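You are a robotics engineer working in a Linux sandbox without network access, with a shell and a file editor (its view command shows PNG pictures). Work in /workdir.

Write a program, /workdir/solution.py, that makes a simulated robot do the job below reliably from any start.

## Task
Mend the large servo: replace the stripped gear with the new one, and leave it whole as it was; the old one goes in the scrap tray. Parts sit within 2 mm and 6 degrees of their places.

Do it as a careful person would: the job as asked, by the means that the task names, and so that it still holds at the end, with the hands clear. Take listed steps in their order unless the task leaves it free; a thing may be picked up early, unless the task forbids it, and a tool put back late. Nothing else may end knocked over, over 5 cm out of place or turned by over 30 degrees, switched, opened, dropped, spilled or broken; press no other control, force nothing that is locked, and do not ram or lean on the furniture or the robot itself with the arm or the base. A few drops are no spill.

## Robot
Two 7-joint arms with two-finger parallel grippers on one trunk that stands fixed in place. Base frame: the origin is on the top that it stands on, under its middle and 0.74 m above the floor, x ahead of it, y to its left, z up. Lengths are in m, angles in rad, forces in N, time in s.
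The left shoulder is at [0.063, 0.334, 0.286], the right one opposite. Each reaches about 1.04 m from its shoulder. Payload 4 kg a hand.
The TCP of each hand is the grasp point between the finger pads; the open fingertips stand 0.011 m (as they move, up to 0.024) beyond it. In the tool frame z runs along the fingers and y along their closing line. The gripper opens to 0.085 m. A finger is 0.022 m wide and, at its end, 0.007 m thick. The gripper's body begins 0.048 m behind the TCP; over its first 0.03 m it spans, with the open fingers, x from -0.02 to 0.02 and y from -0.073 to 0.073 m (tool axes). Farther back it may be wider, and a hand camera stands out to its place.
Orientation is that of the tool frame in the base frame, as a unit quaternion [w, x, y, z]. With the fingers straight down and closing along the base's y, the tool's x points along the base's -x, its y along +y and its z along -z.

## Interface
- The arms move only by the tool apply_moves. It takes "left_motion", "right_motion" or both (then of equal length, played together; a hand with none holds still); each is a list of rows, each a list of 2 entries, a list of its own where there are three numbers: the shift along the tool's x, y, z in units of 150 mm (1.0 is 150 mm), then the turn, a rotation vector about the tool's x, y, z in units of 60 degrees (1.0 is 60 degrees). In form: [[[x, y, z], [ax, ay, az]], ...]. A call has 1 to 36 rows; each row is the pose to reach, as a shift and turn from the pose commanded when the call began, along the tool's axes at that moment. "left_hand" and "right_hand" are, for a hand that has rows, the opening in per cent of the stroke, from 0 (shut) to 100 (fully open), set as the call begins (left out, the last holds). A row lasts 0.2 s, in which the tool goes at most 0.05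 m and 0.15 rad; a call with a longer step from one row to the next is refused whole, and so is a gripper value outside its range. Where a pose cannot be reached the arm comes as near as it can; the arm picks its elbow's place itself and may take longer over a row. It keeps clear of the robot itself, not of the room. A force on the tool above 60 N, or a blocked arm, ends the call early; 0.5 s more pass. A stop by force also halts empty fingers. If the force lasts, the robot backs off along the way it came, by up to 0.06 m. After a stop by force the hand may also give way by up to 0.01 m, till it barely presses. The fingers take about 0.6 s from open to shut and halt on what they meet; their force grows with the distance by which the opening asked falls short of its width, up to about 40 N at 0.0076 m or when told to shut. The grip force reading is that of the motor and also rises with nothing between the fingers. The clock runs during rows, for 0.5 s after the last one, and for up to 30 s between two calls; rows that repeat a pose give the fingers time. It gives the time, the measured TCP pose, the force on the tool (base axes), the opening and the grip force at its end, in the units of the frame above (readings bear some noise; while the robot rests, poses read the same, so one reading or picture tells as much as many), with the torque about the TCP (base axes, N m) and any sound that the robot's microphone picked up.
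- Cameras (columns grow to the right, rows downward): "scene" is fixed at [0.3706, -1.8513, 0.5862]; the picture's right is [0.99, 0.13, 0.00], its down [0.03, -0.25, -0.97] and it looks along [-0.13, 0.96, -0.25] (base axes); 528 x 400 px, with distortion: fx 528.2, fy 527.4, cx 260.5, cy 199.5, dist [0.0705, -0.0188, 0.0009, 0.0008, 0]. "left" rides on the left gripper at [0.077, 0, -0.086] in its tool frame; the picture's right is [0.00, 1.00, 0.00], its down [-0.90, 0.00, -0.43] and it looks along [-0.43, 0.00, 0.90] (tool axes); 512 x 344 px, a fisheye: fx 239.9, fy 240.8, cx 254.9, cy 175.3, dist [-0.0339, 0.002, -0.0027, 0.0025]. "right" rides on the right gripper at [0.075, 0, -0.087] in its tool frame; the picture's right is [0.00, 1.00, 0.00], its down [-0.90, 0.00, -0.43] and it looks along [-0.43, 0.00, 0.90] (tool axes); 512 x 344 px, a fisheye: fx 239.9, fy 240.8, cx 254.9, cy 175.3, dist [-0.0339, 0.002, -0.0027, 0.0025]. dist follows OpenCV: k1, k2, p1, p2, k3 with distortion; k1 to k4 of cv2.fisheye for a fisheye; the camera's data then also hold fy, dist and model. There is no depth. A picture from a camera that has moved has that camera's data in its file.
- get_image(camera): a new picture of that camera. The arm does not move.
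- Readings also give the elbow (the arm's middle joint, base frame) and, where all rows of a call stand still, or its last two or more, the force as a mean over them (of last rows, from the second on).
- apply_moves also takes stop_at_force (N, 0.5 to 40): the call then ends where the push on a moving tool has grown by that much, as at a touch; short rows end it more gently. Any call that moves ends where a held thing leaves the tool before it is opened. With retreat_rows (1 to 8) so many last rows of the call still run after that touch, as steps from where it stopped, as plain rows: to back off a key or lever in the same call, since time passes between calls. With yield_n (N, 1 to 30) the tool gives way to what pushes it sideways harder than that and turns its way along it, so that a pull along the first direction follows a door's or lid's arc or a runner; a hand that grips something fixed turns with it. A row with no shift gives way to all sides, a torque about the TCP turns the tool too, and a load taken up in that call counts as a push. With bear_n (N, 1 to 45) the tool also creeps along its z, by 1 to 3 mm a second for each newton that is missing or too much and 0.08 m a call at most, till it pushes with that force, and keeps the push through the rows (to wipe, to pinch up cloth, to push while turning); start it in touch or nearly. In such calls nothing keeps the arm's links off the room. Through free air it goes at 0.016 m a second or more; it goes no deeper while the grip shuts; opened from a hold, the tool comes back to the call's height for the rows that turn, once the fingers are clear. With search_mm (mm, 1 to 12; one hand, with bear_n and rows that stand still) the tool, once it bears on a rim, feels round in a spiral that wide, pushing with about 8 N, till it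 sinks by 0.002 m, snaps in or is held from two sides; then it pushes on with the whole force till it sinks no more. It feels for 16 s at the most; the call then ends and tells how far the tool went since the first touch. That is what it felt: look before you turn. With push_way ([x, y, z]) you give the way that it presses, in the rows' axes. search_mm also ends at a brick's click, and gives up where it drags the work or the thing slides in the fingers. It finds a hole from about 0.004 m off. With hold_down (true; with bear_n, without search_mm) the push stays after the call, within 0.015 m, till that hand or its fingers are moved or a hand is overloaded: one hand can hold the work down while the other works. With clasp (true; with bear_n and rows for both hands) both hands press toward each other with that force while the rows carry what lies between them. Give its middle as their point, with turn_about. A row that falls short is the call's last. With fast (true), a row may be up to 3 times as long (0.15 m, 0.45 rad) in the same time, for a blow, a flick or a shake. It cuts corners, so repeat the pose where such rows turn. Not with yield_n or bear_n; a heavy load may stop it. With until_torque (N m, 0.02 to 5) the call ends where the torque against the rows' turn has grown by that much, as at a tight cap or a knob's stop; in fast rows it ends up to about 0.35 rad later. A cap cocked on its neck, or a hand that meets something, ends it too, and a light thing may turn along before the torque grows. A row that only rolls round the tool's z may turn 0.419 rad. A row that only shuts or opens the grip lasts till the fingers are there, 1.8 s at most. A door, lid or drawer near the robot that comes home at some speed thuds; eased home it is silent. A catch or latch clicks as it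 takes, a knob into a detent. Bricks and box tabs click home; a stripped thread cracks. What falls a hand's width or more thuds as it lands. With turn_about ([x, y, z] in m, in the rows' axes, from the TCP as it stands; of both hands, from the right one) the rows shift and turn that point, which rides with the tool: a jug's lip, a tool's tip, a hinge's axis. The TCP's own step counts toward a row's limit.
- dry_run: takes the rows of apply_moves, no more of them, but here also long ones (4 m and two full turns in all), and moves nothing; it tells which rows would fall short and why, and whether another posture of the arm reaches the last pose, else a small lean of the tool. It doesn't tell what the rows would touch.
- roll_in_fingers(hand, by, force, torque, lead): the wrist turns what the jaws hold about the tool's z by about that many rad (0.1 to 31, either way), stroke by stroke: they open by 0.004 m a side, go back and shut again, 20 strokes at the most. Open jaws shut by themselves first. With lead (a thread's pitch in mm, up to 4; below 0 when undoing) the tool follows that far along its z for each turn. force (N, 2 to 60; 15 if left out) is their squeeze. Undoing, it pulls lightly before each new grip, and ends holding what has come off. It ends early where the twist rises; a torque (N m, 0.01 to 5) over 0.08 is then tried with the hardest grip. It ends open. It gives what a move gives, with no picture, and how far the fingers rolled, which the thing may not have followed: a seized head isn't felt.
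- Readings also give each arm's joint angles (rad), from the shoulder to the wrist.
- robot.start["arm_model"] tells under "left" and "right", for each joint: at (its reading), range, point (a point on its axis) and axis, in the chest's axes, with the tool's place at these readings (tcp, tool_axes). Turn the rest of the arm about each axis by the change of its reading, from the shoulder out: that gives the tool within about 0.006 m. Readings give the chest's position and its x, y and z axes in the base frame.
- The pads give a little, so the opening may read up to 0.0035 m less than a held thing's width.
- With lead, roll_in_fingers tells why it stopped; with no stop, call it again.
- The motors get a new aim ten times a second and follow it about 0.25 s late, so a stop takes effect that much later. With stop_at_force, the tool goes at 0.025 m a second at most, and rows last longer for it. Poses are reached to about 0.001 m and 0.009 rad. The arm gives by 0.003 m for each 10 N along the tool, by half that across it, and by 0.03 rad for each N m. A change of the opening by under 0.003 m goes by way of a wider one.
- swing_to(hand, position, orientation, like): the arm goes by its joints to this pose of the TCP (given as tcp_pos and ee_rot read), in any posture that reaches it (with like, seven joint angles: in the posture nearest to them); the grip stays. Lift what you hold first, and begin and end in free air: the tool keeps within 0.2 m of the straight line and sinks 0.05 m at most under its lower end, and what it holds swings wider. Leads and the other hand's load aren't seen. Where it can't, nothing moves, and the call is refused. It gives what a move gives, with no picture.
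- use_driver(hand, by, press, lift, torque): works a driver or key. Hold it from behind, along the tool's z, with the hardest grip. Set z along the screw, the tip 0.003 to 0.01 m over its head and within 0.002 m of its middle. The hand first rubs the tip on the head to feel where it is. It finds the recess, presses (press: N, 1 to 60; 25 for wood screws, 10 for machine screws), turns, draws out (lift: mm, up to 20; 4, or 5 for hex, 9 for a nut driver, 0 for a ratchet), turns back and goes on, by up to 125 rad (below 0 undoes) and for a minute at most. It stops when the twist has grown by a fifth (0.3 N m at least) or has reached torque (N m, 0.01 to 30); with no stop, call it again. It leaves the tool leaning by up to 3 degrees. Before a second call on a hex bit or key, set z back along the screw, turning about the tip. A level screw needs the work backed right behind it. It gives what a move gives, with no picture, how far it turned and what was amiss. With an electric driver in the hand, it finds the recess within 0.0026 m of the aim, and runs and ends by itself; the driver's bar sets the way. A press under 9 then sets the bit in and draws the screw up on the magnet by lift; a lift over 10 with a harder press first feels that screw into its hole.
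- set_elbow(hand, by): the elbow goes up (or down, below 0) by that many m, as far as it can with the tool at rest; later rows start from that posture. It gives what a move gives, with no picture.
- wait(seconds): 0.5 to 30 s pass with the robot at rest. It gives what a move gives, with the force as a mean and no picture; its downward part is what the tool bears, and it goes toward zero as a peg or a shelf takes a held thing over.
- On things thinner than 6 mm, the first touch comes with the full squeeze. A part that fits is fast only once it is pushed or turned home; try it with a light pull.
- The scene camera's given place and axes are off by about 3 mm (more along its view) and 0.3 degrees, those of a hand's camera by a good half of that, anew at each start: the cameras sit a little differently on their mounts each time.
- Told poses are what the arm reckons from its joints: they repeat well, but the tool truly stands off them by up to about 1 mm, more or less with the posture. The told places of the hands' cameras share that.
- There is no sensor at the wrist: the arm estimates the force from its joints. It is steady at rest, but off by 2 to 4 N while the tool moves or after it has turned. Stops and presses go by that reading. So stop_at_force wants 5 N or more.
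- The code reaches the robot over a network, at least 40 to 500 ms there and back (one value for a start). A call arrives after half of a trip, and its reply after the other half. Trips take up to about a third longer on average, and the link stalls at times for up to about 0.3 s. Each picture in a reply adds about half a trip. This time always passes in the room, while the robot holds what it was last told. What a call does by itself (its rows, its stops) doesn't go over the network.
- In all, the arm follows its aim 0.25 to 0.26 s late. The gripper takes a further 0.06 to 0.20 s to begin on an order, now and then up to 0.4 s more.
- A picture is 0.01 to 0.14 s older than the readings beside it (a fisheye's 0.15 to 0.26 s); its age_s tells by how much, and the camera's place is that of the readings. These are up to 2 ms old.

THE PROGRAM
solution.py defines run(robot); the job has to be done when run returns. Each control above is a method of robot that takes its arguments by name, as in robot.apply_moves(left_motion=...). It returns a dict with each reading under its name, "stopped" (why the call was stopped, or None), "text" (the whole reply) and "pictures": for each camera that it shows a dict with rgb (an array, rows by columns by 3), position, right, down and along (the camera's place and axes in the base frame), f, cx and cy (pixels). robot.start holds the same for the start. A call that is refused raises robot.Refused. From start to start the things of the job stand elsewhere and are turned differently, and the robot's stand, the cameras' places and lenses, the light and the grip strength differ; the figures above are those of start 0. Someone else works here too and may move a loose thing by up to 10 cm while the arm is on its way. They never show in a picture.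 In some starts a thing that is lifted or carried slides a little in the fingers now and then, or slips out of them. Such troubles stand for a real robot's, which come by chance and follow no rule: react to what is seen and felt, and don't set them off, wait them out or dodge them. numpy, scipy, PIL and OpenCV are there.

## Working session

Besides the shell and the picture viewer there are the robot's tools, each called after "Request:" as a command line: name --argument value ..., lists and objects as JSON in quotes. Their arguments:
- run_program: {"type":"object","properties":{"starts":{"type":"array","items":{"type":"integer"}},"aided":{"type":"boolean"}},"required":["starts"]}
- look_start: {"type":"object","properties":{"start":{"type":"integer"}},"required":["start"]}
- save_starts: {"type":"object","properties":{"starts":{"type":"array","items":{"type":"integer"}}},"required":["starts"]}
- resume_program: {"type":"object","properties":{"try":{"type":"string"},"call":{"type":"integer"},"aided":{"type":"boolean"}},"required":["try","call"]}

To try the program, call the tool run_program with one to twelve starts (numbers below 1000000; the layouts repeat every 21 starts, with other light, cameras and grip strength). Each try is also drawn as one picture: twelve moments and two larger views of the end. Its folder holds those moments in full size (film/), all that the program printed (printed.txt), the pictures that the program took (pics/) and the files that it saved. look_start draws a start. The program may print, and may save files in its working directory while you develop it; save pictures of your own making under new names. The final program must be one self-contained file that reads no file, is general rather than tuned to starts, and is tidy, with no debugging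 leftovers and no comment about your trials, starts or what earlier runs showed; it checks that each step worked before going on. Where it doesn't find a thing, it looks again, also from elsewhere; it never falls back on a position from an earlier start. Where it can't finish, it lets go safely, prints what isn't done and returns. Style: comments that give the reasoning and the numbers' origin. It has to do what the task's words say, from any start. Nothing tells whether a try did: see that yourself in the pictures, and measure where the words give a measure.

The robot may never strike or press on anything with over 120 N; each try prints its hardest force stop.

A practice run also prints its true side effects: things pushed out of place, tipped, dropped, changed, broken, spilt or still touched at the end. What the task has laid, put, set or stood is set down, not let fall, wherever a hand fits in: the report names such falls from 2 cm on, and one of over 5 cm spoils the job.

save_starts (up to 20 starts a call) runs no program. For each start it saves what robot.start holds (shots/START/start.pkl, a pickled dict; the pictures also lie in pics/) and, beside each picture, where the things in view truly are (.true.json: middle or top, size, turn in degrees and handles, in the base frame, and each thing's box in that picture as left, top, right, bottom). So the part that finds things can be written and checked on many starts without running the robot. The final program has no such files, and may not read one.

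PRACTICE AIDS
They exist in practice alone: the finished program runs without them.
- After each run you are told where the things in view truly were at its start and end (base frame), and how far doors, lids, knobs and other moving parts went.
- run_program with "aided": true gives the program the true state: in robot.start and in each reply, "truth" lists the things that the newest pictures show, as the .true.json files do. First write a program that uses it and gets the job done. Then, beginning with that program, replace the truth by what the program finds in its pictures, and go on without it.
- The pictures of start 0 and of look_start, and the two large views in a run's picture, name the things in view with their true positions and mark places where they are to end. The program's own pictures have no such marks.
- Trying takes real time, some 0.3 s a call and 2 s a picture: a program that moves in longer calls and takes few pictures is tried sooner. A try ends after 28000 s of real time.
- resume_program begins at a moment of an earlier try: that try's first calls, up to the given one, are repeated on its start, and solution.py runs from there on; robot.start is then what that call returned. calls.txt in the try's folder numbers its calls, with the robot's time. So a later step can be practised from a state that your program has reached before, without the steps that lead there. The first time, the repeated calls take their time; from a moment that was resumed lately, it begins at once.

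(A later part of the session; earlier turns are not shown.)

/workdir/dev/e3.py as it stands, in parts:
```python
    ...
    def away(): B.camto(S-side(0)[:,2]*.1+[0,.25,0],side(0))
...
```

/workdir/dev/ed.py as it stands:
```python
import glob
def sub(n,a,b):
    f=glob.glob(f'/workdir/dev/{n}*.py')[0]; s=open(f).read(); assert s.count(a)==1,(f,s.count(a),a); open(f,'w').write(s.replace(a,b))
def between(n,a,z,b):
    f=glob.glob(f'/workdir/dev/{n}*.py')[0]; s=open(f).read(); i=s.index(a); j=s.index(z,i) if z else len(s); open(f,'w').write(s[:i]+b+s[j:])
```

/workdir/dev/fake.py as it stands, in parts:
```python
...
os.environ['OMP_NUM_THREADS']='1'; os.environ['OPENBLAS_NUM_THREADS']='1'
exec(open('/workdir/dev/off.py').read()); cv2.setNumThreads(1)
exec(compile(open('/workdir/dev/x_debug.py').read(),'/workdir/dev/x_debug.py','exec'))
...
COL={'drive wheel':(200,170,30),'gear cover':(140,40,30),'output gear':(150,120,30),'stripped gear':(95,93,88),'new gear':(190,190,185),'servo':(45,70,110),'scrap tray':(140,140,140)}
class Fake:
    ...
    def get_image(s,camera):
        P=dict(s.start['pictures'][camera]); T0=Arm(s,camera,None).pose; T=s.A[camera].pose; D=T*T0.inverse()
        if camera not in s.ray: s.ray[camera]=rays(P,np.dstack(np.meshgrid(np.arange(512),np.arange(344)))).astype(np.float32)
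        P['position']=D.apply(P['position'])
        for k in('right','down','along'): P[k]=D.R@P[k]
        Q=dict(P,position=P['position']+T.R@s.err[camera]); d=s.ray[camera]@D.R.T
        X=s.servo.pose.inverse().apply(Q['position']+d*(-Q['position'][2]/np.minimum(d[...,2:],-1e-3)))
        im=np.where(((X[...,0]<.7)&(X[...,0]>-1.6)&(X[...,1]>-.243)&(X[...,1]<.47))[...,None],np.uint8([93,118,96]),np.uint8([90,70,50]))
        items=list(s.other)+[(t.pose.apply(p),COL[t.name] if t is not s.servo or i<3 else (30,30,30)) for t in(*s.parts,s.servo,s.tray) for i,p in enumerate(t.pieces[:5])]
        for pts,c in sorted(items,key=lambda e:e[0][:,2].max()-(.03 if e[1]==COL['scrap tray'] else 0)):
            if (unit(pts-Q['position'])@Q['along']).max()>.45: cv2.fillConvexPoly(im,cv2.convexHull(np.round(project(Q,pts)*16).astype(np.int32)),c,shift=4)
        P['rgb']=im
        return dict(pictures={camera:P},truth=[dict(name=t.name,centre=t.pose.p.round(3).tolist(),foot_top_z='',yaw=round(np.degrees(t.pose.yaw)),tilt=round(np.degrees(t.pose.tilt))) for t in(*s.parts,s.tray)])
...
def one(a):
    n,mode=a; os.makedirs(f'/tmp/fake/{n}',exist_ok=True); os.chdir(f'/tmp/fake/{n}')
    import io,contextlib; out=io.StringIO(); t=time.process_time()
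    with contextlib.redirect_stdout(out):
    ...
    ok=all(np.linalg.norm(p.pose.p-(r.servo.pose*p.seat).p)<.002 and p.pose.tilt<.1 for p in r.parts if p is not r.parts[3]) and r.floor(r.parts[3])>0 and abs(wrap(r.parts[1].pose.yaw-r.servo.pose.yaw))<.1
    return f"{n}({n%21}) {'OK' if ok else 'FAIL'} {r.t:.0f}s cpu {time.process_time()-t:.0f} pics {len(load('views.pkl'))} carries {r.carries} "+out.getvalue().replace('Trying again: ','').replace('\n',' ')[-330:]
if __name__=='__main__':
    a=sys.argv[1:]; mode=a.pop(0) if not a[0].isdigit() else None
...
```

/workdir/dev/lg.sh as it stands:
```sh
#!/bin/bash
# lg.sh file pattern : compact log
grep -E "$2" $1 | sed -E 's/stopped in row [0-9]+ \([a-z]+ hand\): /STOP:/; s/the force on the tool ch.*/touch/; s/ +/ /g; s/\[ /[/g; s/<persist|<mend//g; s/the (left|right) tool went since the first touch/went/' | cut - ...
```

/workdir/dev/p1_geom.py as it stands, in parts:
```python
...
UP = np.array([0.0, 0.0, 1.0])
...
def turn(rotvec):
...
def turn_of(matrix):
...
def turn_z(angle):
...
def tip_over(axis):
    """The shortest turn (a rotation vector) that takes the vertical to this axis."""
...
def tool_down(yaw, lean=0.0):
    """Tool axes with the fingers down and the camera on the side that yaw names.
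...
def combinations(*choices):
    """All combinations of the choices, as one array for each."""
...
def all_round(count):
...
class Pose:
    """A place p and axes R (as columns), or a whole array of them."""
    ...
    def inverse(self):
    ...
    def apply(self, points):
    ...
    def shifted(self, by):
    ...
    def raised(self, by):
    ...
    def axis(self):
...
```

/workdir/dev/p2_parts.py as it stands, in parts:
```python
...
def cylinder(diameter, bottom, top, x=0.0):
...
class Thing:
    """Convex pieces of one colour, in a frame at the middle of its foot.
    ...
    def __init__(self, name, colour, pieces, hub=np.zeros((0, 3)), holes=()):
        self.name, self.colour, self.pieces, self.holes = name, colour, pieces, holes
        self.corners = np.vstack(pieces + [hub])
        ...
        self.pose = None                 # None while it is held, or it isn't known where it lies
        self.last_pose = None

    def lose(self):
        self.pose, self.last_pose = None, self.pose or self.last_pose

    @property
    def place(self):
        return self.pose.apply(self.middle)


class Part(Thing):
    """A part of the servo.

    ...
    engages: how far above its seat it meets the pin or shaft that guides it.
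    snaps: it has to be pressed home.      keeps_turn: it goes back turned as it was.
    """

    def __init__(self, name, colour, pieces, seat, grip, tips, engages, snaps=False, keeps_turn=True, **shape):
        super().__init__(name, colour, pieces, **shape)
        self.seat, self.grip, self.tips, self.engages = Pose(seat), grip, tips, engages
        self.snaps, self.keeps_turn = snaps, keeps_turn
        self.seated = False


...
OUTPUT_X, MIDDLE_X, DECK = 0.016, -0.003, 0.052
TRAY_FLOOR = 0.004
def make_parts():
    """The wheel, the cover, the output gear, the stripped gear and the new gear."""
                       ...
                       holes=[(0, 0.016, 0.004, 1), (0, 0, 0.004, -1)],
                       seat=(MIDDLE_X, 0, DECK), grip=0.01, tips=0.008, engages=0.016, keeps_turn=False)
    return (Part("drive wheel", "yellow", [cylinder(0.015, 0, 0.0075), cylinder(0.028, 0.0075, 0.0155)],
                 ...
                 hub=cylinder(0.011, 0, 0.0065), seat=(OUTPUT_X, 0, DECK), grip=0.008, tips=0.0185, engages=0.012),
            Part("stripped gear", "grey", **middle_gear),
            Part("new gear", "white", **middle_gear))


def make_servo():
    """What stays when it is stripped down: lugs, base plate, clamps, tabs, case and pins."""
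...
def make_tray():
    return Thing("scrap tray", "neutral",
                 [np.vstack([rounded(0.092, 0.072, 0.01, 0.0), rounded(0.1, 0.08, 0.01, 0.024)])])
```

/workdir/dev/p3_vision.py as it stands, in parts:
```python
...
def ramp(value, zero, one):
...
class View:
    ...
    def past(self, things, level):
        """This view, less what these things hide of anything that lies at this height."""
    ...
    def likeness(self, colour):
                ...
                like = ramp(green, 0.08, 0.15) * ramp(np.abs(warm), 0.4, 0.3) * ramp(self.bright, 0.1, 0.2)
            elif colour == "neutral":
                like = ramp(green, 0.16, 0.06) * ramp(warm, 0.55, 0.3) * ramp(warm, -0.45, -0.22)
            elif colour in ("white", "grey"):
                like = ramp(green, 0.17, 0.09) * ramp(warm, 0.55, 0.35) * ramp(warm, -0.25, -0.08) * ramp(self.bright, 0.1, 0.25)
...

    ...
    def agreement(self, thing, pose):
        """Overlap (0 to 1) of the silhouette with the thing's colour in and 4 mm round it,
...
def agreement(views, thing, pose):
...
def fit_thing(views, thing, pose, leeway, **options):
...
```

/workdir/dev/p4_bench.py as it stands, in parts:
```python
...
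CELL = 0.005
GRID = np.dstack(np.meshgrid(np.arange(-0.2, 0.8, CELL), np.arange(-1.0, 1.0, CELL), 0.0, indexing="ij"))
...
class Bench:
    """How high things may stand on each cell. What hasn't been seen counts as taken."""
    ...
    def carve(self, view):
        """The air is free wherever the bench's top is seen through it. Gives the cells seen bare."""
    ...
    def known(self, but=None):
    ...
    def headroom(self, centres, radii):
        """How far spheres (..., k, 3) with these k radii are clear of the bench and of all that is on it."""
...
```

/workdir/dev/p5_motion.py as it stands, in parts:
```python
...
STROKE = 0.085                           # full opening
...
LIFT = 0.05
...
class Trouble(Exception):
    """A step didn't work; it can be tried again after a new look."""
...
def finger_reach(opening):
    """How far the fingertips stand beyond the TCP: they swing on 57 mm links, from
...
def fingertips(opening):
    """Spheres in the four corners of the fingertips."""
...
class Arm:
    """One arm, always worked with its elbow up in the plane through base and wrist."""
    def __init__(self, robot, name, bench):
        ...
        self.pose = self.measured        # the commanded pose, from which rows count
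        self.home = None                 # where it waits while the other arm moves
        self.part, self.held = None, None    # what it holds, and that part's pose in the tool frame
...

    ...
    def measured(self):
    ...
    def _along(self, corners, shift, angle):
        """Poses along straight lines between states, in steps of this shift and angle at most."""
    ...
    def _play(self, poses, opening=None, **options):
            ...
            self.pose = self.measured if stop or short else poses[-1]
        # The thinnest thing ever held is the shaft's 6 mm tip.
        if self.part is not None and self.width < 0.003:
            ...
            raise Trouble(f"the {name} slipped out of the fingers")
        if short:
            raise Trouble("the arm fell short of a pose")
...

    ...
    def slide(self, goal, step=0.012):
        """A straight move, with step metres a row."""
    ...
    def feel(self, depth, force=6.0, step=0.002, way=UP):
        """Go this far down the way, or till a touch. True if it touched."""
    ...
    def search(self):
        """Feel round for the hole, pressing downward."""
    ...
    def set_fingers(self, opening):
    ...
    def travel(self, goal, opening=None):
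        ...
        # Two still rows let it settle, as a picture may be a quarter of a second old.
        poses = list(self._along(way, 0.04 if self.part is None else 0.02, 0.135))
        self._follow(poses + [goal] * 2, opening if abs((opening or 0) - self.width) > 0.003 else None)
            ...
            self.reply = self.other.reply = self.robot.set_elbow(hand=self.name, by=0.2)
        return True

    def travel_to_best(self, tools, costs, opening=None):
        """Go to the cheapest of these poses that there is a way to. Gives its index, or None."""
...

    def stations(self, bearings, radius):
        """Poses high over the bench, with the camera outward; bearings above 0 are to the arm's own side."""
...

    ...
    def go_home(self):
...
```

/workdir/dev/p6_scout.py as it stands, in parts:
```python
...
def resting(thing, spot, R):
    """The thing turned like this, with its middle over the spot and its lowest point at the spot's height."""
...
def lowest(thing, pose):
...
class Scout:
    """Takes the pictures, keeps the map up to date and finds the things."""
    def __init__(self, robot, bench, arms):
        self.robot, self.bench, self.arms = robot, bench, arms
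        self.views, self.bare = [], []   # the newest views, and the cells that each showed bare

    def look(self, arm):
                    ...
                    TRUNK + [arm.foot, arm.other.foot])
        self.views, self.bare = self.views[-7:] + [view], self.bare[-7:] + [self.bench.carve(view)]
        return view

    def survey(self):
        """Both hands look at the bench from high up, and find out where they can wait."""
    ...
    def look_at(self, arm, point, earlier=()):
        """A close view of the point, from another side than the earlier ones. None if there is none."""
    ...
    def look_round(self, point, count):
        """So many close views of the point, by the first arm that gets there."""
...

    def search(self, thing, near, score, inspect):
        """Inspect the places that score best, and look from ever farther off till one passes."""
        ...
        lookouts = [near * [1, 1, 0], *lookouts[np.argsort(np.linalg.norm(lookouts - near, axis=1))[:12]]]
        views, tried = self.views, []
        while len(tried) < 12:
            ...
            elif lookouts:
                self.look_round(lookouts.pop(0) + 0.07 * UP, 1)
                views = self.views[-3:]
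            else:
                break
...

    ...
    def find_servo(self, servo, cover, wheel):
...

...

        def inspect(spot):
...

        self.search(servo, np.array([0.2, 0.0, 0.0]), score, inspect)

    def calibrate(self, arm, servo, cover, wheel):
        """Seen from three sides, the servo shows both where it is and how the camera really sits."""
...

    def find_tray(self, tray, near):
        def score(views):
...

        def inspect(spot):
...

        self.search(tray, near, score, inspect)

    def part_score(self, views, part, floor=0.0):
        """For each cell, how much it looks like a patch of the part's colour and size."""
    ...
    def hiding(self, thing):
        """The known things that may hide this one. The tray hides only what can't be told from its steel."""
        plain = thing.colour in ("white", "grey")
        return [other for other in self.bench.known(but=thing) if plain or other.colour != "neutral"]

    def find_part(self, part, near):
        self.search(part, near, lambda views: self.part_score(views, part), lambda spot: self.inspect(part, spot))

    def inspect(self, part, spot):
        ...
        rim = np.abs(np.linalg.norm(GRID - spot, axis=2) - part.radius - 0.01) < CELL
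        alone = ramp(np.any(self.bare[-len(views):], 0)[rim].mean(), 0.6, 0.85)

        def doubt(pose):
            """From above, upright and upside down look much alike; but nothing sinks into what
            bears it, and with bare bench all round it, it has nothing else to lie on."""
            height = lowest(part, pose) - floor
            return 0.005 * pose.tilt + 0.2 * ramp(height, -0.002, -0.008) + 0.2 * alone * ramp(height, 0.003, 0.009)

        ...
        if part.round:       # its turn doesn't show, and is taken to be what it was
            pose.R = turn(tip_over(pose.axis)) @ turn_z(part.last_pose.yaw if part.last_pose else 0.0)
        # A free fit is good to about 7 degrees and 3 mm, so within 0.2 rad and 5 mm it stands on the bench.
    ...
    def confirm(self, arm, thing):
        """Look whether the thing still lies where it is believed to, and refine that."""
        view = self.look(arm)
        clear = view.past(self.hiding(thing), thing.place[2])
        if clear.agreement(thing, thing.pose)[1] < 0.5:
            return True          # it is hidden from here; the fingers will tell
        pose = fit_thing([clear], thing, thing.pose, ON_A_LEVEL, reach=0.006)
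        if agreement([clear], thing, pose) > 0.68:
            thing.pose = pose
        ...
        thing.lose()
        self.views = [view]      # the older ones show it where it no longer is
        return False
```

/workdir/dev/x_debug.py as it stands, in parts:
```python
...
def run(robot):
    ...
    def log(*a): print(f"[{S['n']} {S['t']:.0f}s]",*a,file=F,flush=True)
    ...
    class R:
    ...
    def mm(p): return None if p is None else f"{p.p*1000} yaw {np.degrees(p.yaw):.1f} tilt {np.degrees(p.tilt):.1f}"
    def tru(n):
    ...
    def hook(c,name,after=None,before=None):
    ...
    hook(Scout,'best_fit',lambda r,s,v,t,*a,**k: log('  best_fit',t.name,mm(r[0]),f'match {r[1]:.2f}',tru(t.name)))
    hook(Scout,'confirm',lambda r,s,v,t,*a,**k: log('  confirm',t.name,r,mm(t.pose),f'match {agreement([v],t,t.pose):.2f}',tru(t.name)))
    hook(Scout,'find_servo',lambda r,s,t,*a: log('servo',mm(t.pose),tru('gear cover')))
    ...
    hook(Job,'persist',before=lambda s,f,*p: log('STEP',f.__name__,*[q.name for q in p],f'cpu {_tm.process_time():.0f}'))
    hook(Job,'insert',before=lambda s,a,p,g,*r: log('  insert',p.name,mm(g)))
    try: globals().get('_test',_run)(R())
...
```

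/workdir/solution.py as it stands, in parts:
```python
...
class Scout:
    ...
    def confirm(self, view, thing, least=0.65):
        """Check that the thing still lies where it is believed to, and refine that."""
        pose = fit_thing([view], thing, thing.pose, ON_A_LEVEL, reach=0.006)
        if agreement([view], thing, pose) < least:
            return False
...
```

```bash
cd /workdir && python3 - <<'E'
import sys; sys.path.insert(0,'dev')
from ed import *
sub('p2',"self.pieces, self.holes = name, colour, pieces, holes","self.pieces, self._holes = name, colour, pieces, holes")
sub('p2','''        self.last_pose = None

    def lose(self):
        self.pose, self.last_pose = None, self.pose or self.last_pose
''','''        self.last_pose = None
        self.seated = False              # on the servo

    def lose(self):
        self.pose, self.last_pose, self.seated = None, self.pose, False

    @property
    def holes(self):
        """On the servo a pin or the shaft fills them."""
        return () if self.seated else self._holes
''')
sub('p2','''        self.snaps, self.keeps_turn = snaps, keeps_turn
        self.seated = False
''','''        self.snaps = snaps
''')
sub('p2',"snaps=False, keeps_turn=True, **shape","snaps=False, **shape")
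sub('p2',"    snaps: it has to be pressed home.      keeps_turn: it goes back turned as it was.","    snaps: it has to be pressed home.")
sub('p2',", keeps_turn=False)",")")
sub('p2','''Part("stripped gear", "grey", **middle_gear),
            Part("new gear", "white", **middle_gear))''','''Part("stripped gear", "plain", **middle_gear),
            Part("new gear", "plain", **middle_gear))''')
sub('p2','Thing("scrap tray", "neutral",','Thing("scrap tray", "steel",')
sub('p3','elif colour == "neutral":','elif colour == "steel":')
sub('p3','elif colour in ("white", "grey"):','elif colour == "plain":     # the white and the grey plastic')
sub('p6','''        plain = thing.colour in ("white", "grey")
        return [other for other in self.bench.known(but=thing) if plain or other.colour != "neutral"]''','''        return [other for other in self.bench.known(but=thing) if thing.colour == "plain" or other.colour != "steel"]''')
sub('p6','''        self.views = [view]      # the older ones show it where it no longer is
''','')
sub('p6','''        view = self.look(arm)
        clear = view.past(self.hiding(thing), thing.place[2])
        if clear.agreement''','''        view = self.look(arm).past(self.hiding(thing), thing.place[2])
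        if view.agreement''')
sub('p6',"fit_thing([clear],","fit_thing([view],"); sub('p6',"agreement([clear],","agreement([view],")
sub('p6',"def search(self, thing, near, score, inspect):","def search(self, thing, near, views, score, inspect):")
sub('p6',"views, tried = self.views, []","tried, fresh = [], []")
sub('p6',"*= 0.5\n","*= 0.35\n")
sub('p6','''                self.look_round(lookouts.pop(0) + 0.07 * UP, 1)
                views = self.views[-3:]
''','''                views = fresh = fresh[-1:] + self.look_round(lookouts.pop(0) + 0.07 * UP, 1)
''')
sub('p6',"np.array([0.2, 0.0, 0.0]), score, inspect)","np.array([0.2, 0.0, 0.0]), self.views, score, inspect)")
sub('p6',"def find_tray(self, tray, near):","def find_tray(self, tray, near, views=()):")
sub('p6',"self.search(tray, near, score","self.search(tray, near, views, score")
sub('p6','''    def find_part(self, part, near):
        self.search(part, near, lambda views: self.part_score(views, part), lambda spot: self.inspect(part, spot))''','''    def find_part(self, part, near, views=()):
        self.search(part, near, views, lambda some: self.part_score(some, part), lambda spot: self.inspect(part, spot))''')
sub('p6',"self.views, self.bare = self.views[-7:] + [view], self.bare[-7:] + [self.bench.carve(view)]","self.views, self.bare = self.views[-11:] + [view], self.bare[-2:] + [self.bench.carve(view)]")
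sub('p6',"# the newest views, and the cells that each showed bare","# the newest views, and the cells that the last three showed bare")
sub('p6','''            return 0.005 * pose.tilt + 0.2 * ramp''','''            change = pose.tilt if part.round else np.linalg.norm(turn_of(pose.R @ was.T))
            return 0.005 * change + 0.2 * ramp''')
sub('p6','''        def doubt(pose):
            """From above''','''        was = part.last_pose.R if part.last_pose else np.eye(3)

        def doubt(pose):
            """From above''')
sub('p6','''0.6, 0.85)

        was =''','''0.6, 0.85)
        was =''')
sub('p6',"turn(tip_over(pose.axis)) @ turn_z(part.last_pose.yaw if part.last_pose else 0.0)","was @ turn(tip_over(was.T @ pose.axis))")

sub('p5','''        self.home = None                 # where''','''        self.hover = None                # where it came down from
        self.home = None                 # where''')
between('p5','        # The thinnest thing ever held','        if short:','''        # The thinnest things ever held are a gear's disc and the shaft's tip, at 6 mm; a bare pin has 3 mm.
        if self.part is not None and self.width < 0.0045:
            part, self.part = self.part, None
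            part.last_pose = self.measured * self.held
            raise Trouble(f"the {part.name} slipped out of the fingers")
''')
sub('p5','''        poses = list(self._along(way, 0.04''','''        self.hover = None
        poses = list(self._along(way, 0.04''')
sub('p5','''by=0.2)
        return True
''','''by=0.2)
        self.hover = goal
        return True

    def back_off(self):
        """Go back up to where the last travel ended."""
        if self.hover is None or self.pose is self.hover:
            return
        if self.part is not None and self.part.snaps and self.pose.p[2] > DECK:
            # The shaft comes along with the wheel for 5 mm, till its gear meets the cover. A jerk
            # there would loosen the cover too, so what snaps is drawn off at 4 mm/s.
            self.slide(self.pose.raised(0.011), 0.0008)
        self.slide(self.hover, 0.012 if self.part is None else 0.005)
        self.hover = None
''')
E
cat > dev/p7_job.py <<'E'
# ======================================================================
# The job
# ======================================================================

CLEARANCE = 0.02         # the fingers come down this much wider than what they take
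SMALL_LEANS = (0, 0.17, -0.17, 0.35, -0.35)                # with these a part can still be pressed home
ALL_LEANS = SMALL_LEANS + (0.6, -0.6, 0.85, -0.75, 1.1)    # below -0.75 the camera would meet the bench


def pinch(spot, yaws, leans):
    """Tool poses that have the end of the pads over the spot, and their lowest corner at its height.

    The pads (22 mm wide) touch 4 mm from their end, and the more they lean the nearer to their low corner.
    """
    aside = -0.007 * np.clip(leans / 0.6, -1, 1)
    rise = (0.011 - np.abs(aside)) * np.abs(np.sin(leans)) + 0.004 * np.cos(leans)
    touch = np.c_[aside, 0 * aside, np.full(len(aside), finger_reach(0.02) - 0.004)]
    return (Pose(spot, tool_down(yaws, leans)) * Pose(-touch)).raised(rise)


def upright_grasps(part, leans=SMALL_LEANS):
    """Tool poses, in the part's frame, that hold it as it goes on the servo."""
    yaws, leans, along = combinations(all_round(24 if part.round else 2), leans,
                                      (0,) if part.round else (0, 0.012, -0.012))
    return pinch(np.outer(along, [1, 0, 0]) + part.tips * UP, yaws, leans)


def apart(a, b):
    """The distance between two poses, seen from above."""
    return np.linalg.norm((a.p - b.p)[..., :2], axis=-1)


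class Job:
    def __init__(self, robot):
        self.servo, self.tray = make_servo(), make_tray()
        self.wheel, self.cover, self.output, self.stripped, self.new = self.parts = make_parts()
        for part in self.parts[:4]:
            part.seated = True
        self.bench = Bench([self.servo, self.tray, *self.parts])
        left, right = self.arms = [Arm(robot, name, self.bench) for name in ("left", "right")]
        left.other, right.other = right, left
        self.scout = Scout(robot, self.bench, self.arms)
        self.groping = False             # a middle gear is being felt for on the deck

    @property
    def main(self):
        """The arm that does all work on the servo; the other one only fetches and carries."""
        return self.arms[0]

    def seat(self, part):
        return self.servo.pose * part.seat

    def seats(self, part):
        """What was taken off goes back turned as it was; the new gear may go on any way round."""
        return self.seat(part) * Pose(0 * UP, turn_z(all_round(24 if part is self.new else 1)))

    # ---- choosing grasps

    def effort(self, arm, part, tools, width, on_seat):
        # Held off its middle, a part is more easily twisted out of true.
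        if not on_seat:
            return arm.effort(tools, min(width + CLEARANCE, STROKE), -tools.axis) + 50 * apart(tools, part.pose)
        effort = arm.effort(tools, width + CLEARANCE, tips_fit=True) + 50 * apart(tools, self.seat(part))
        if part in (self.stripped, self.new):
            # The middle gear has the motor's pinion on one side and a pin on the other:
            # the fingers fit in only across the servo, within 15 degrees.
            effort[np.abs(tools.R[:, :, 1] @ self.servo.pose.R[:, 0]) > 0.27] = np.inf
        return effort

    def grasps_to_move(self, arm, part):
        """Any way to get hold of it: grasps in its frame, their efforts, and the width held."""
        if part.pose.tilt < 0.9:
            grasps, width = upright_grasps(part, SMALL_LEANS if part.seated else ALL_LEANS), part.grip
            if self.groping:             # just over the deck, and wide enough for a gear at its edge
                grasps, width = grasps.raised(0.002 - part.tips), 0.036
            efforts = self.effort(arm, part, part.pose * grasps, width, part.seated)
            if part.seated or np.isfinite(efforts).any():
                return grasps, efforts + 2 * (np.pi - grasps.tilt), width
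        # It has toppled: close along a level line across its axis, so that a lean of the hand rights it.
        if part.round:
            across = np.cross(part.pose.axis, UP)
            yaws = np.arctan2(across[1], across[0]) + np.pi / 2 + all_round(2 if np.linalg.norm(across) > 0.4 else 24)
            width = 2 * part.radius
        else:
            side = int(abs(part.pose.R[2, 1]) < 0.7)
            yaws = np.arctan2(part.pose.R[1, side], part.pose.R[0, side]) + np.pi / 2 + all_round(2)
            width = 2 * part.corners[:, side].max()
        yaws, leans = combinations(yaws, np.linspace(-0.75, 1.2, 14))
        floor = max(part.place[2] - 0.006, lowest(part, part.pose) + 0.002, 0.002)
        tools = pinch(np.r_[part.place[:2], floor], yaws, leans)
        grasps = part.pose.inverse() * tools
        righting = np.arctan2(grasps.R[:, 2, 0], -grasps.R[:, 2, 2])
        return grasps, self.effort(arm, part, tools, width, False) + 4 * (righting - 0.2) ** 2 + 2 * leans ** 2, width

    def grasps_to_mount(self, part):
        """Grasps with which the main arm can both take it and seat it, their efforts, and the width held."""
        grasps = upright_grasps(part)
        at_seat = np.min([self.effort(self.main, part, seat * grasps, part.grip, True) for seat in self.seats(part)], 0)
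        return grasps, self.effort(self.main, part, part.pose * grasps, part.grip, False) + 2 * at_seat, part.grip

    # ---- taking

    def locate(self, part):
        """Find the part again if it was lost."""
        self.bench.handled = part
        if part.pose is not None:
            return
        seat = self.seat(part)
        over_servo = apart(part.last_pose, self.servo.pose) < 0.06 and part.last_pose.p[2] > 0.04
        # A plain gear can't be told from the dark grey deck by its colour, so it is felt for there, once.
        self.groping = over_servo and part.colour == "plain" and not self.groping
        if self.groping:
            part.pose, part.seated = seat, True
        elif over_servo and part.colour != "plain":
            part.seated = True
            part.pose = self.scout.inspect(part, seat.p - 0.003 * UP)
            part.seated = part.pose is not None and part.pose.tilt < 0.2 and apart(part.pose, seat) < 0.004
        if part.pose is None:
            self.scout.find_part(part, part.last_pose.p)

    def pick(self, arm, part, grasps, efforts, width):
        opening = min(width + CLEARANCE, STROKE)
        # From its seat a part is drawn straight up; elsewhere the hand comes and goes along its fingers.
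        tools = part.pose * grasps
        ways = np.where(part.seated, UP, -tools.axis)
        index = arm.travel_to_best(tools.shifted(LIFT * ways), efforts, opening)
        if index is None:
            raise Trouble(f"there is no clear way to the {part.name}")
        if part.seated:
            self.scout.look(arm)         # for a fresh sight of the free places
        elif not self.scout.confirm(arm, part):
            raise Trouble(f"the {part.name} is no longer where it was")
        tool = part.pose * grasps[index]
        arm.slide(tool.shifted(0.03 * ways[index]))
        arm.feel(0.03, force=10, step=0.005, way=ways[index])
        amiss = None
        if np.linalg.norm(arm.measured.p - tool.p) > 0.003:
            amiss = f"the fingers met something on their way to the {part.name}"
        else:
            arm.set_fingers(0)
            # The pads give, so the opening may read up to 3.5 mm less.
            if not (0.005 if self.groping else max(width - 0.004, 0.005)) < arm.width < width + 0.003:
                amiss = f"the fingers shut to {1000 * arm.width:.1f} mm, which isn't the {part.name}"
        arm.held = arm.measured.inverse() * part.pose
        arm.held = arm.held.shifted([0, -arm.held.apply(part.middle)[1], 0])     # the fingers centre it
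        part.lose()
        if amiss:
            arm.set_fingers(opening)
            raise Trouble(amiss)
        arm.part, self.groping = part, False
        arm.back_off()

    def take(self, part, arms):
        """Have the part in hand, by the first of these arms that can get it. Gives that arm."""
        for arm in arms:
            if arm.part is part:
                return arm
        self.locate(part)
        for arm in arms:
            grasps, efforts, width = self.grasps_to_move(arm, part)
            if np.isfinite(efforts).any():
                self.pick(arm, part, grasps, efforts, width)
                return arm
        part.lose()                      # new views may show more room round it
        raise Trouble(f"neither hand can get at the {part.name}")

    # ---- putting

    def parking_spots(self, part, arms):
        """Places with room for the part and the fingers that were just seen bare and that these arms reach."""
        bare = np.any(self.scout.bare, 0) & (self.bench.headroom(GRID[:, :, None] + 0.008 * UP, np.zeros(1))[..., 0] > 0)
        clear = CELL * ndimage.distance_transform_edt(bare)[::4, ::4]
        spots, clear = GRID[::4, ::4][clear > part.radius + 0.012], clear[clear > part.radius + 0.012]
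        cost = 10 * np.linalg.norm(spots - self.servo.pose.p, axis=1) + 2 * ramp(clear - part.radius, 0.035, 0.012)
        best = np.argsort(cost)[:200]
        spots, cost = spots[best], cost[best]
        for arm in arms if len(spots) else ():
            reach = [np.isfinite(arm.effort(Pose(spots + 0.03 * UP, tool_down(yaw)), STROKE)) for yaw in all_round(4)]
            cost += 10 * ramp(np.sum(reach, 0), 3, 0)
        best = np.argsort(cost)[:20]
        return spots[best], cost[best]

    def landings(self, arm, spots, costs):
        """Tool poses that set the held part down on one of the spots, as upright as can be, and their efforts."""
        part, held = arm.part, arm.held
        upright = np.arctan2(held.axis[0], -held.axis[2])
        leans = np.r_[np.linspace(np.clip(upright, -0.75, 1.3), 0, 6), -0.2, 0.2, -0.4, 0.4, 0.7]
        spot, yaw, lean = combinations(range(len(spots)), arm.pose.yaw + all_round(12), np.unique(leans.round(2)))
        axes = Pose(0 * UP, tool_down(yaw, lean))
        tips = fingertips(arm.width)
        bottom = np.minimum(axes[:, None].apply(held.apply(part.corners))[..., 2].min(1),
                            axes[:, None].apply(tips[:, :3])[..., 2].min(1) - 0.005)
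        tools = axes.shifted(spots[spot] - axes.apply(held.apply(part.middle)) * [1, 1, 0]).raised(-bottom)
        efforts = arm.effort(tools, min(arm.width + CLEARANCE, STROKE), tips_fit=True)
        return tools, efforts + costs[spot] + 15 * np.abs(lean - upright)

    def lay_down(self, arm, spots, costs, into=None):
        """Set the held part down by touch. False if none of the spots can be reached."""
        if not len(spots):
            return False
        tools, efforts = self.landings(arm, spots, costs)
        index = arm.travel_to_best(tools.raised(LIFT), efforts)
        if index is None:
            return False
        if into is not None and not self.scout.confirm(arm, into):
            raise Trouble(f"the {into.name} is no longer where it was")
        if not arm.feel(LIFT - 0.012, force=10, step=0.005):
            arm.feel(0.02)
        if arm.measured.p[2] > tools[index].p[2] + 0.014:
            raise Trouble(f"the {arm.part.name} met something above its place")
        part, pose = arm.part, arm.measured * arm.held
        part.pose = resting(part, pose.apply(part.middle) * [1, 1, 0], turn_z(pose.yaw))
        if pose.tilt > 0.25 and into is None:
            part.lose()                  # it may come to rest either way
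        self.let_go(arm)
        return True

    def let_go(self, arm):
        arm.part = None
        arm.set_fingers(min(arm.width + CLEARANCE, STROKE))
        arm.back_off()
        self.bench.handled = None

    def park(self, arm, taker):
        if not self.lay_down(arm, *self.parking_spots(arm.part, {arm, taker})):
            self.scout.look_at(arm, self.servo.pose.p + 0.12 * UP, self.scout.views[-2:])
            raise Trouble(f"there is no free place for the {arm.part.name}")

    def insert(self, arm, part, goal):
        """Lower the held part onto its pin or shaft till it is home."""
        def home():
            # Anywhere but on its pin a gear stands 12 mm or more too high; the rest is left for
            # a part that has slid in the fingers. A gear runs free, and the others snap.
            return arm.measured.p[2] - goal.p[2] < 0.006 and ("snap" in arm.sounds or not part.snaps)

        arm.sounds = ""
        above = goal.raised(part.engages + 0.004)
        arm.feel(arm.pose.p[2] - above.p[2], force=10, step=0.005)
        # The arm stops up to 1 mm off its aim, and reads that well.
        aim = arm.pose.shifted((above.p - arm.measured.p) * [1, 1, 0])
        arm.slide(aim)
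        for _ in range(5):
            arm.feel(arm.pose.p[2] - goal.p[2] + 0.005)
            if home() and arm.measured.p[2] - goal.p[2] < 0.0015:
                return
            arm.search()
            if home():
                return
            # The cover catches three times (on the shaft's tip, its shoulder and the deck's edge),
            # and feeling round drags it aside, so each time it starts from the middle again.
            arm.slide(aim.raised(arm.measured.p[2] + 0.001 - aim.p[2]), 0.002)
        raise Trouble(f"the {part.name} doesn't go home")

    # ---- the steps; each gives True once it is done, and is called again till then

    def find_servo(self):
        if self.servo.pose is None:
            self.scout.survey()
            self.scout.find_servo(self.servo, self.cover, self.wheel)
        efforts = [sum(self.effort(arm, part, self.seat(part) * upright_grasps(part), part.grip, True).min()
                       for part in self.parts[:4]) for arm in self.arms]
        if not np.isfinite(min(efforts)):
            self.servo.lose()
            raise Trouble("neither arm can work on the servo")
        # Changing the arm costs new pictures, so the other one has to be clearly better.
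        if efforts[1] + 2 < efforts[0]:
            self.arms.reverse()
        for part in self.parts[:4]:
            part.pose = self.seat(part)
        return True

    def measure_servo(self):
        self.scout.calibrate(self.main, self.servo, self.cover, self.wheel)
        for part in self.parts[:4]:
            part.pose = self.seat(part)
        return True

    def find_loose_things(self):
        views = self.scout.views
        if self.tray.pose is None:
            self.scout.find_tray(self.tray, self.servo.pose.p, views)
        self.scout.find_part(self.new, self.servo.pose.p, views)
        return True

    def lay_ready(self, part):
        """Have the part stand on the bench, where the main arm can take it to its seat."""
        if all(arm.part is None for arm in self.arms):
            self.locate(part)
            standing = part.pose.tilt < 0.01 and abs(part.pose.p[2]) < 0.001
            if standing and np.isfinite(self.grasps_to_mount(part)[1]).any():
                return True
        self.park(self.take(part, self.arms), self.main)
        return False

    def scrap(self, part):
        if self.tray.pose is None:
            self.scout.find_tray(self.tray, self.tray.last_pose.p)
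        # Its floor measures 92 by 72 mm; the open fingers need 25 mm on either side.
        offsets = np.array(list(itertools.product((0, -0.02, 0.02), (0, -0.01, 0.01), [TRAY_FLOOR])))
        grasps = self.tray.pose.raised(TRAY_FLOOR) * upright_grasps(part)
        arms = sorted(self.arms, key=lambda arm: np.isinf(arm.effort(grasps, 0.03, tips_fit=True)).all())
        arm = self.take(part, arms)
        if self.lay_down(arm, self.tray.pose.apply(offsets), 100 * np.hypot(*offsets[:, :2].T), self.tray):
            return True
        self.park(arm, arm.other)
        return False

    def mount(self, part):
        # After a failed attempt the part is still in hand. It is then set down and taken anew,
        # which also puts it straight if it had slid in the fingers.
        if not self.lay_ready(part):
            return False
        arm = self.main
        self.pick(arm, part, *self.grasps_to_mount(part))
        tools = self.seats(part) * arm.held.inverse()
        index = arm.travel_to_best(tools.raised(LIFT), self.effort(arm, part, tools, part.grip, True))
        if index is None:
            raise Trouble("there is no clear way to the servo")
        self.insert(arm, part, tools[index])
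        part.pose, part.seated = self.seat(part), True
        self.let_go(arm)
        return True

    def clear_away(self):
        """Set down whatever is still held, and take the hands away."""
        for arm in self.arms:
            if arm.part is not None:
                self.park(arm, arm)
        for arm in self.arms:
            arm.go_home()
        return True

    def persist(self, step, *parts):
        last = Trouble("it doesn't come to lie as it should")
        for _ in range(10):
            try:
                for arm in self.arms:
                    if arm.part is None and arm.width < 0.005:     # shut, maybe on a pin
                        arm.set_fingers(CLEARANCE)
                    arm.back_off()
                if step(*parts):
                    return
            except Missing:
                raise
            except Trouble as trouble:
                print(f"Trying again: {trouble}.")
                last = trouble
                for arm in self.arms:
                    arm.shun_last_choice()
        raise last

    def mend(self):
        """Gives a line for each thing that isn't done."""
        # The new gear is made sure of before the servo is opened. The rest follows the leaflet.
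        steps = [("finding the servo", self.find_servo),
                 ("measuring the servo's place", self.measure_servo),
                 ("finding the tray and the new gear", self.find_loose_things),
                 ("laying the new gear ready", self.lay_ready, self.new)]
        steps += [(f"taking off the {part.name}", self.lay_ready, part) for part in self.parts[:3]]
        steps += [("putting the stripped gear in the tray", self.scrap, self.stripped)]
        steps += [(f"fitting the {part.name}", self.mount, part) for part in (self.new, *self.parts[2::-1])]
        undone = []
        while steps:
            what, step, *parts = steps.pop(0)
            try:
                self.persist(step, *parts)
            except Trouble as trouble:
                undone.append(f"{what} ({trouble})")
                # An old gear that is off its pin but lost is no reason to leave the servo open.
                if not (step == self.scrap and isinstance(trouble, Missing)):
                    break
        undone += [what for what, *_ in steps]
        try:
            self.persist(self.clear_away)
        except Trouble as trouble:
            undone.append(f"taking the hands away ({trouble})")
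        return undone


def run(robot):
    undone = Job(robot).mend()
    for line in undone:
        print(f"Not done: {line}.")
    if not undone:
        print("The servo is mended, and the stripped gear lies in the scrap tray.")
E
python3 - <<'E'
import sys; sys.path.insert(0,'/workdir/dev')
from ed import *
sub('p5','''    def stations(self''','''    def shun_last_choice(self):
        """After trouble, so that the same thing isn't simply done again."""
        if self.choice is not None:
            self.shunned.append(self.choice)
        self.choice = None

    def stations(self''')
sub('p7','''        last = Trouble("it doesn't come to lie as it should")
''','''        last = "it doesn't come to lie as it should"
        for arm in self.arms:
            arm.choice, arm.shunned = None, []
''')
sub('p7',"        raise last\n","        raise Trouble(last)\n")
sub('x_debug',"""hook(Scout,'confirm',lambda r,s,v,t,*a,**k: log('  confirm',t.name,r,mm(t.pose),f'match {agreement([v],t,t.pose):.2f}',tru(t.name)))""",
"""hook(Scout,'confirm',lambda r,s,v,t,*a,**k: log('  confirm',t.name,r,mm(t.pose),'match %.2f sight %.2f'%s.views[-1].past(s.hiding(t),(t.pose or t.last_pose).apply(t.middle)[2]).agreement(t,t.pose or t.last_pose),tru(t.name)))""")
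sub('x_debug',"log('  insert',p.name,mm(g)))","(s.scout.look(a),log('  insert',p.name,mm(g))))")
E
time python3 dev/fake.py $(seq 0 20)
```

```text
0(0) FAIL 221s cpu 19 pics 51 carries 0  hand can get at the new gear). Not done: taking off the drive wheel. Not done: taking off the gear cover. Not done: taking off the output gear. Not done: putting the stripped gear in the tray. Not done: fitting the new gear. Not done: fitting the output gear. Not done: fitting the gear cover. Not done: fitting the drive wheel. 
1(1) FAIL 228s cpu 18 pics 58 carries 0 one: laying the new gear ready. Not done: taking off the drive wheel. Not done: taking off the gear cover. Not done: taking off the output gear. Not done: putting the stripped gear in the tray. Not done: fitting the new gear. Not done: fitting the output gear. Not done: fitting the gear cover. Not done: fitting the drive wheel. 
2(2) FAIL 334s cpu 30 pics 77 carries 0  on their way to the new gear). Not done: taking off the drive wheel. Not done: taking off the gear cover. Not done: taking off the output gear. Not done: putting the stripped gear in the tray. Not done: fitting the new gear. Not done: fitting the output gear. Not done: fitting the gear cover. Not done: fitting the drive wheel. 
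3(3) FAIL 398s cpu 59 pics 87 carries 2 ew gear is nowhere to be seen). Not done: taking off the drive wheel. Not done: taking off the gear cover. Not done: taking off the output gear. Not done: putting the stripped gear in the tray. Not done: fitting the new gear. Not done: fitting the output gear. Not done: fitting the gear cover. Not done: fitting the drive wheel. 
4(4) FAIL 232s cpu 23 pics 52 carries 0 one: laying the new gear ready. Not done: taking off the drive wheel. Not done: taking off the gear cover. Not done: taking off the output gear. Not done: putting the stripped gear in the tray. Not done: fitting the new gear. Not done: fitting the output gear. Not done: fitting the gear cover. Not done: fitting the drive wheel. 
5(5) FAIL 258s cpu 19 pics 52 carries 0 one: laying the new gear ready. Not done: taking off the drive wheel. Not done: taking off the gear cover. Not done: taking off the output gear. Not done: putting the stripped gear in the tray. Not done: fitting the new gear. Not done: fitting the output gear. Not done: fitting the gear cover. Not done: fitting the drive wheel. 
6(6) FAIL 252s cpu 47 pics 55 carries 0 one: laying the new gear ready. Not done: taking off the drive wheel. Not done: taking off the gear cover. Not done: taking off the output gear. Not done: putting the stripped gear in the tray. Not done: fitting the new gear. Not done: fitting the output gear. Not done: fitting the gear cover. Not done: fitting the drive wheel. 
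7(7) FAIL 229s cpu 36 pics 52 carries 0 one: laying the new gear ready. Not done: taking off the drive wheel. Not done: taking off the gear cover. Not done: taking off the output gear. Not done: putting the stripped gear in the tray. Not done: fitting the new gear. Not done: fitting the output gear. Not done: fitting the gear cover. Not done: fitting the drive wheel. 
8(8) FAIL 252s cpu 20 pics 57 carries 0 one: laying the new gear ready. Not done: taking off the drive wheel. Not done: taking off the gear cover. Not done: taking off the output gear. Not done: putting the stripped gear in the tray. Not done: fitting the new gear. Not done: fitting the output gear. Not done: fitting the gear cover. Not done: fitting the drive wheel. 
9(9) FAIL 199s cpu 15 pics 52 carries 0 one: laying the new gear ready. Not done: taking off the drive wheel. Not done: taking off the gear cover. Not done: taking off the output gear. Not done: putting the stripped gear in the tray. Not done: fitting the new gear. Not done: fitting the output gear. Not done: fitting the gear cover. Not done: fitting the drive wheel. 
10(10) FAIL 212s cpu 29 pics 49 carries 0 one: laying the new gear ready. Not done: taking off the drive wheel. Not done: taking off the gear cover. Not done: taking off the output gear. Not done: putting the stripped gear in the tray. Not done: fitting the new gear. Not done: fitting the output gear. Not done: fitting the gear cover. Not done: fitting the drive wheel. 
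11(11) FAIL 286s cpu 25 pics 64 carries 1 ew gear is nowhere to be seen). Not done: taking off the drive wheel. Not done: taking off the gear cover. Not done: taking off the output gear. Not done: putting the stripped gear in the tray. Not done: fitting the new gear. Not done: fitting the output gear. Not done: fitting the gear cover. Not done: fitting the drive wheel. 
12(12) FAIL 170s cpu 242 pics 37 carries 1 el. Not done: taking off the gear cover. Not done: taking off the output gear. Not done: putting the stripped gear in the tray. Not done: fitting the new gear. Not done: fitting the output gear. Not done: fitting the gear cover. Not done: fitting the drive wheel. Not done: taking the hands away (the right arm finds no way out). 
13(13) FAIL 224s cpu 18 pics 51 carries 0 one: laying the new gear ready. Not done: taking off the drive wheel. Not done: taking off the gear cover. Not done: taking off the output gear. Not done: putting the stripped gear in the tray. Not done: fitting the new gear. Not done: fitting the output gear. Not done: fitting the gear cover. Not done: fitting the drive wheel. 
14(14) FAIL 230s cpu 19 pics 52 carries 0 one: laying the new gear ready. Not done: taking off the drive wheel. Not done: taking off the gear cover. Not done: taking off the output gear. Not done: putting the stripped gear in the tray. Not done: fitting the new gear. Not done: fitting the output gear. Not done: fitting the gear cover. Not done: fitting the drive wheel. 
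15(15) FAIL 238s cpu 26 pics 57 carries 0 one: laying the new gear ready. Not done: taking off the drive wheel. Not done: taking off the gear cover. Not done: taking off the output gear. Not done: putting the stripped gear in the tray. Not done: fitting the new gear. Not done: fitting the output gear. Not done: fitting the gear cover. Not done: fitting the drive wheel. 
16(16) FAIL 233s cpu 21 pics 52 carries 0 one: laying the new gear ready. Not done: taking off the drive wheel. Not done: taking off the gear cover. Not done: taking off the output gear. Not done: putting the stripped gear in the tray. Not done: fitting the new gear. Not done: fitting the output gear. Not done: fitting the gear cover. Not done: fitting the drive wheel. 
17(17) FAIL 263s cpu 19 pics 61 carries 1 ew gear is nowhere to be seen). Not done: taking off the drive wheel. Not done: taking off the gear cover. Not done: taking off the output gear. Not done: putting the stripped gear in the tray. Not done: fitting the new gear. Not done: fitting the output gear. Not done: fitting the gear cover. Not done: fitting the drive wheel. 
18(18) FAIL 396s cpu 28 pics 87 carries 2 ew gear is nowhere to be seen). Not done: taking off the drive wheel. Not done: taking off the gear cover. Not done: taking off the output gear. Not done: putting the stripped gear in the tray. Not done: fitting the new gear. Not done: fitting the output gear. Not done: fitting the gear cover. Not done: fitting the drive wheel. 
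19(19) FAIL 217s cpu 27 pics 52 carries 0 one: laying the new gear ready. Not done: taking off the drive wheel. Not done: taking off the gear cover. Not done: taking off the output gear. Not done: putting the stripped gear in the tray. Not done: fitting the new gear. Not done: fitting the output gear. Not done: fitting the gear cover. Not done: fitting the drive wheel. 
20(20) FAIL 350s cpu 31 pics 81 carries 1 ew gear is nowhere to be seen). Not done: taking off the drive wheel. Not done: taking off the gear cover. Not done: taking off the output gear. Not done: putting the stripped gear in the tray. Not done: fitting the new gear. Not done: fitting the output gear. Not done: fitting the gear cover. Not done: fitting the drive wheel. 
real	6m55.637s
user	12m39.988s
sys	0m10.550s
```

```bash
cd /workdir && dev/lg.sh /tmp/fake/12/log.txt "." 170 | sed -n '28,50p'; python3 - <<'E'
import sys; sys.path.insert(0,'/workdir/dev')
from ed import *
sub('fake',"""        for pts,c in sorted(items,key=lambda e:e[0][:,2].max()-(.03 if e[1]==COL['scrap tray'] else 0)):""",
"""        items=[(a,c,a[:,2].max()-(.03 if c==COL['scrap tray'] else 0)) for a,c in items]
        for t in s.parts:
            for x,z,dd,way in t._holes:
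                if way*t.pose.axis@(Q['position']-t.pose.p)>0: items.append((t.pose.apply(cylinder(dd,z,z,x)),tuple(int(.3*c) for c in COL[t.name]),t.pose.apply(t.corners)[:,2].max()+1e-5))
        for pts,c,_ in sorted(items,key=lambda e:e[2]):""")
sub('fake',""".replace('\\n',' ')[-330:]""",""".replace('\\n',' ').replace('The servo is mended, and the stripped gear lies in the scrap tray.','Done')[:170]+('' if ok else ' || '+(out.getvalue()+'Not done').split('Not done')[1][:100].strip())""")
E
time python3 dev/fake.py 0 1 2 3 11 12
```

```text
[22 50s] look 9 right
[23 53s] r travel<look_at<look_round 10 [60.5 116.8 92.4] yaw -60.0 tilt 165.7 err [-0. 0. 0.] F [0. 0. 0.] w 85.0 elb 0
[24 53s] look 10 right
[25 58s] r travel<look_at<look_round 22 [50. 135. 95.] yaw 90.0 tilt 180.0 err [-0. 0. -0.] F [0. 0. 0.] w 85.0 elb 0
[26 58s] look 11 right
[26 58s] best_fit new gear [50.6 139.6 11.5] yaw 123.7 tilt 92.1 match 0.76 TRUE [0.051, 0.137, 0.008] z yaw -35 tilt 44
[26 58s] found new gear [50.6 139.6 11.5] yaw 38.8 tilt 92.1 TRUE [0.051, 0.137, 0.008] z yaw -35 tilt 44
[26 58s] STEP lay_ready new gear cpu 4
[27 60s] r travel<pick<take 7 [57.7 130.3 80.2] yaw 127.2 tilt 171.4 err [-0. 0. -0.] F [0. 0. 0.] w 44.5 elb 0
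[28 60s] look 12 right
[28 60s] confirm new gear True [50. 138.5 11.5] yaw 50.9 tilt 92.1 match 0.79 sight 1.00 TRUE [0.051, 0.137, 0.008] z yaw -35 tilt 44
[29 61s] r slide<pick<take 3 [55.9 132. 60.4] yaw 139.4 tilt 171.4 err [-0. 0. -0.] F [0. 0. 0.] w 44.5 elb 0
[30 63s] r feel<pick<take 7 [53.1 135.6 30.7] yaw 139.4 tilt 171.4 err [-0. 0. -0.] F [0. 0. 0.] w 44.5 elb 0
[31 65s] r set_fingers<pick<take 3 [53.1 135.6 30.7] yaw 139.4 tilt 171.4 err [-0. 0. -0.] F [0. 0. 0.] w 24.8 elb 0
[32 67s] r slide<back_off<pick 10 [57.7 130.3 80.2] yaw 127.2 tilt 171.4 err [-0. 0. -0.] F [0. 0. 0.] w 24.8 elb 0
[33 74s] r travel<lay_down<park 30 [167.4 210.2 76.8] yaw -52.8 tilt 145.6 err [-0. 0. -0.] F [0. 0. 0.] w 24.8 elb 0
[34 76s] r feel<lay_down<park 8 [167.4 210.2 38.8] yaw -52.8 tilt 145.6 err [-0. 0. -0.] F [0. 0. 0.] w 24.8 elb 0
[35 79s] r feel<lay_down<park 10 [167.4 210.2 19. ] yaw -52.8 tilt 145.6 err [-0. 0. -0.] F [0. 0. 0.] w 24.8 elb 0
[36 80s] r set_fingers<let_go<lay_down 3 [167.4 210.2 19. ] yaw -52.8 tilt 145.6 err [-0. 0. -0.] F [0. 0. 0.] w 44.8 elb 0
[37 82s] r slide<back_off<let_go 5 [167.4 210.2 76.8] yaw -52.8 tilt 145.6 err [-0. 0. -0.] F [0. 0. 0.] w 44.8 elb 0
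[38 86s] r travel<look_at<look_round 14 [160. 220. 155.] yaw 30.0 tilt 180.0 err [-0. 0. -0.] F [0. 0. 0.] w 85.0 elb 0
[39 86s] look 13 right
[40 87s] r travel<look_at<look_round 4 [160. 225. 95.] yaw 30.0 tilt 180.0 err [-0. 0. -0.] F [0. 0. 0.] w 85.0 elb 0
0(0) FAIL 252s cpu 20 pics 45 carries 3 neither hand can get at the new gear. neither hand can get at the new gear. neither hand can get at the new gear. neither hand can get at the new gear. neither hand can g || : laying the new gear ready (neither hand can get at the new gear).
1(1) FAIL 248s cpu 17 pics 25 carries 10 Not done: laying the new gear ready (it doesn't come to lie as it should). Not done: taking off the drive wheel. Not done: taking off the gear cover. Not done: taking off || : laying the new gear ready (it doesn't come to lie as it should).
2(2) FAIL 260s cpu 13 pics 24 carries 10 Not done: laying the new gear ready (it doesn't come to lie as it should). Not done: taking off the drive wheel. Not done: taking off the gear cover. Not done: taking off || : laying the new gear ready (it doesn't come to lie as it should).
3(3) FAIL 238s cpu 14 pics 23 carries 10 Not done: laying the new gear ready (it doesn't come to lie as it should). Not done: taking off the drive wheel. Not done: taking off the gear cover. Not done: taking off || : laying the new gear ready (it doesn't come to lie as it should).
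11(11) FAIL 252s cpu 17 pics 24 carries 10 Not done: laying the new gear ready (it doesn't come to lie as it should). Not done: taking off the drive wheel. Not done: taking off the gear cover. Not done: taking off || : laying the new gear ready (it doesn't come to lie as it should).
12(12) FAIL 241s cpu 13 pics 22 carries 10 Not done: laying the new gear ready (it doesn't come to lie as it should). Not done: taking off the drive wheel. Not done: taking off the gear cover. Not done: taking off || : laying the new gear ready (it doesn't come to lie as it should).
real	0m48.141s
user	1m32.458s
sys	0m1.750s
```

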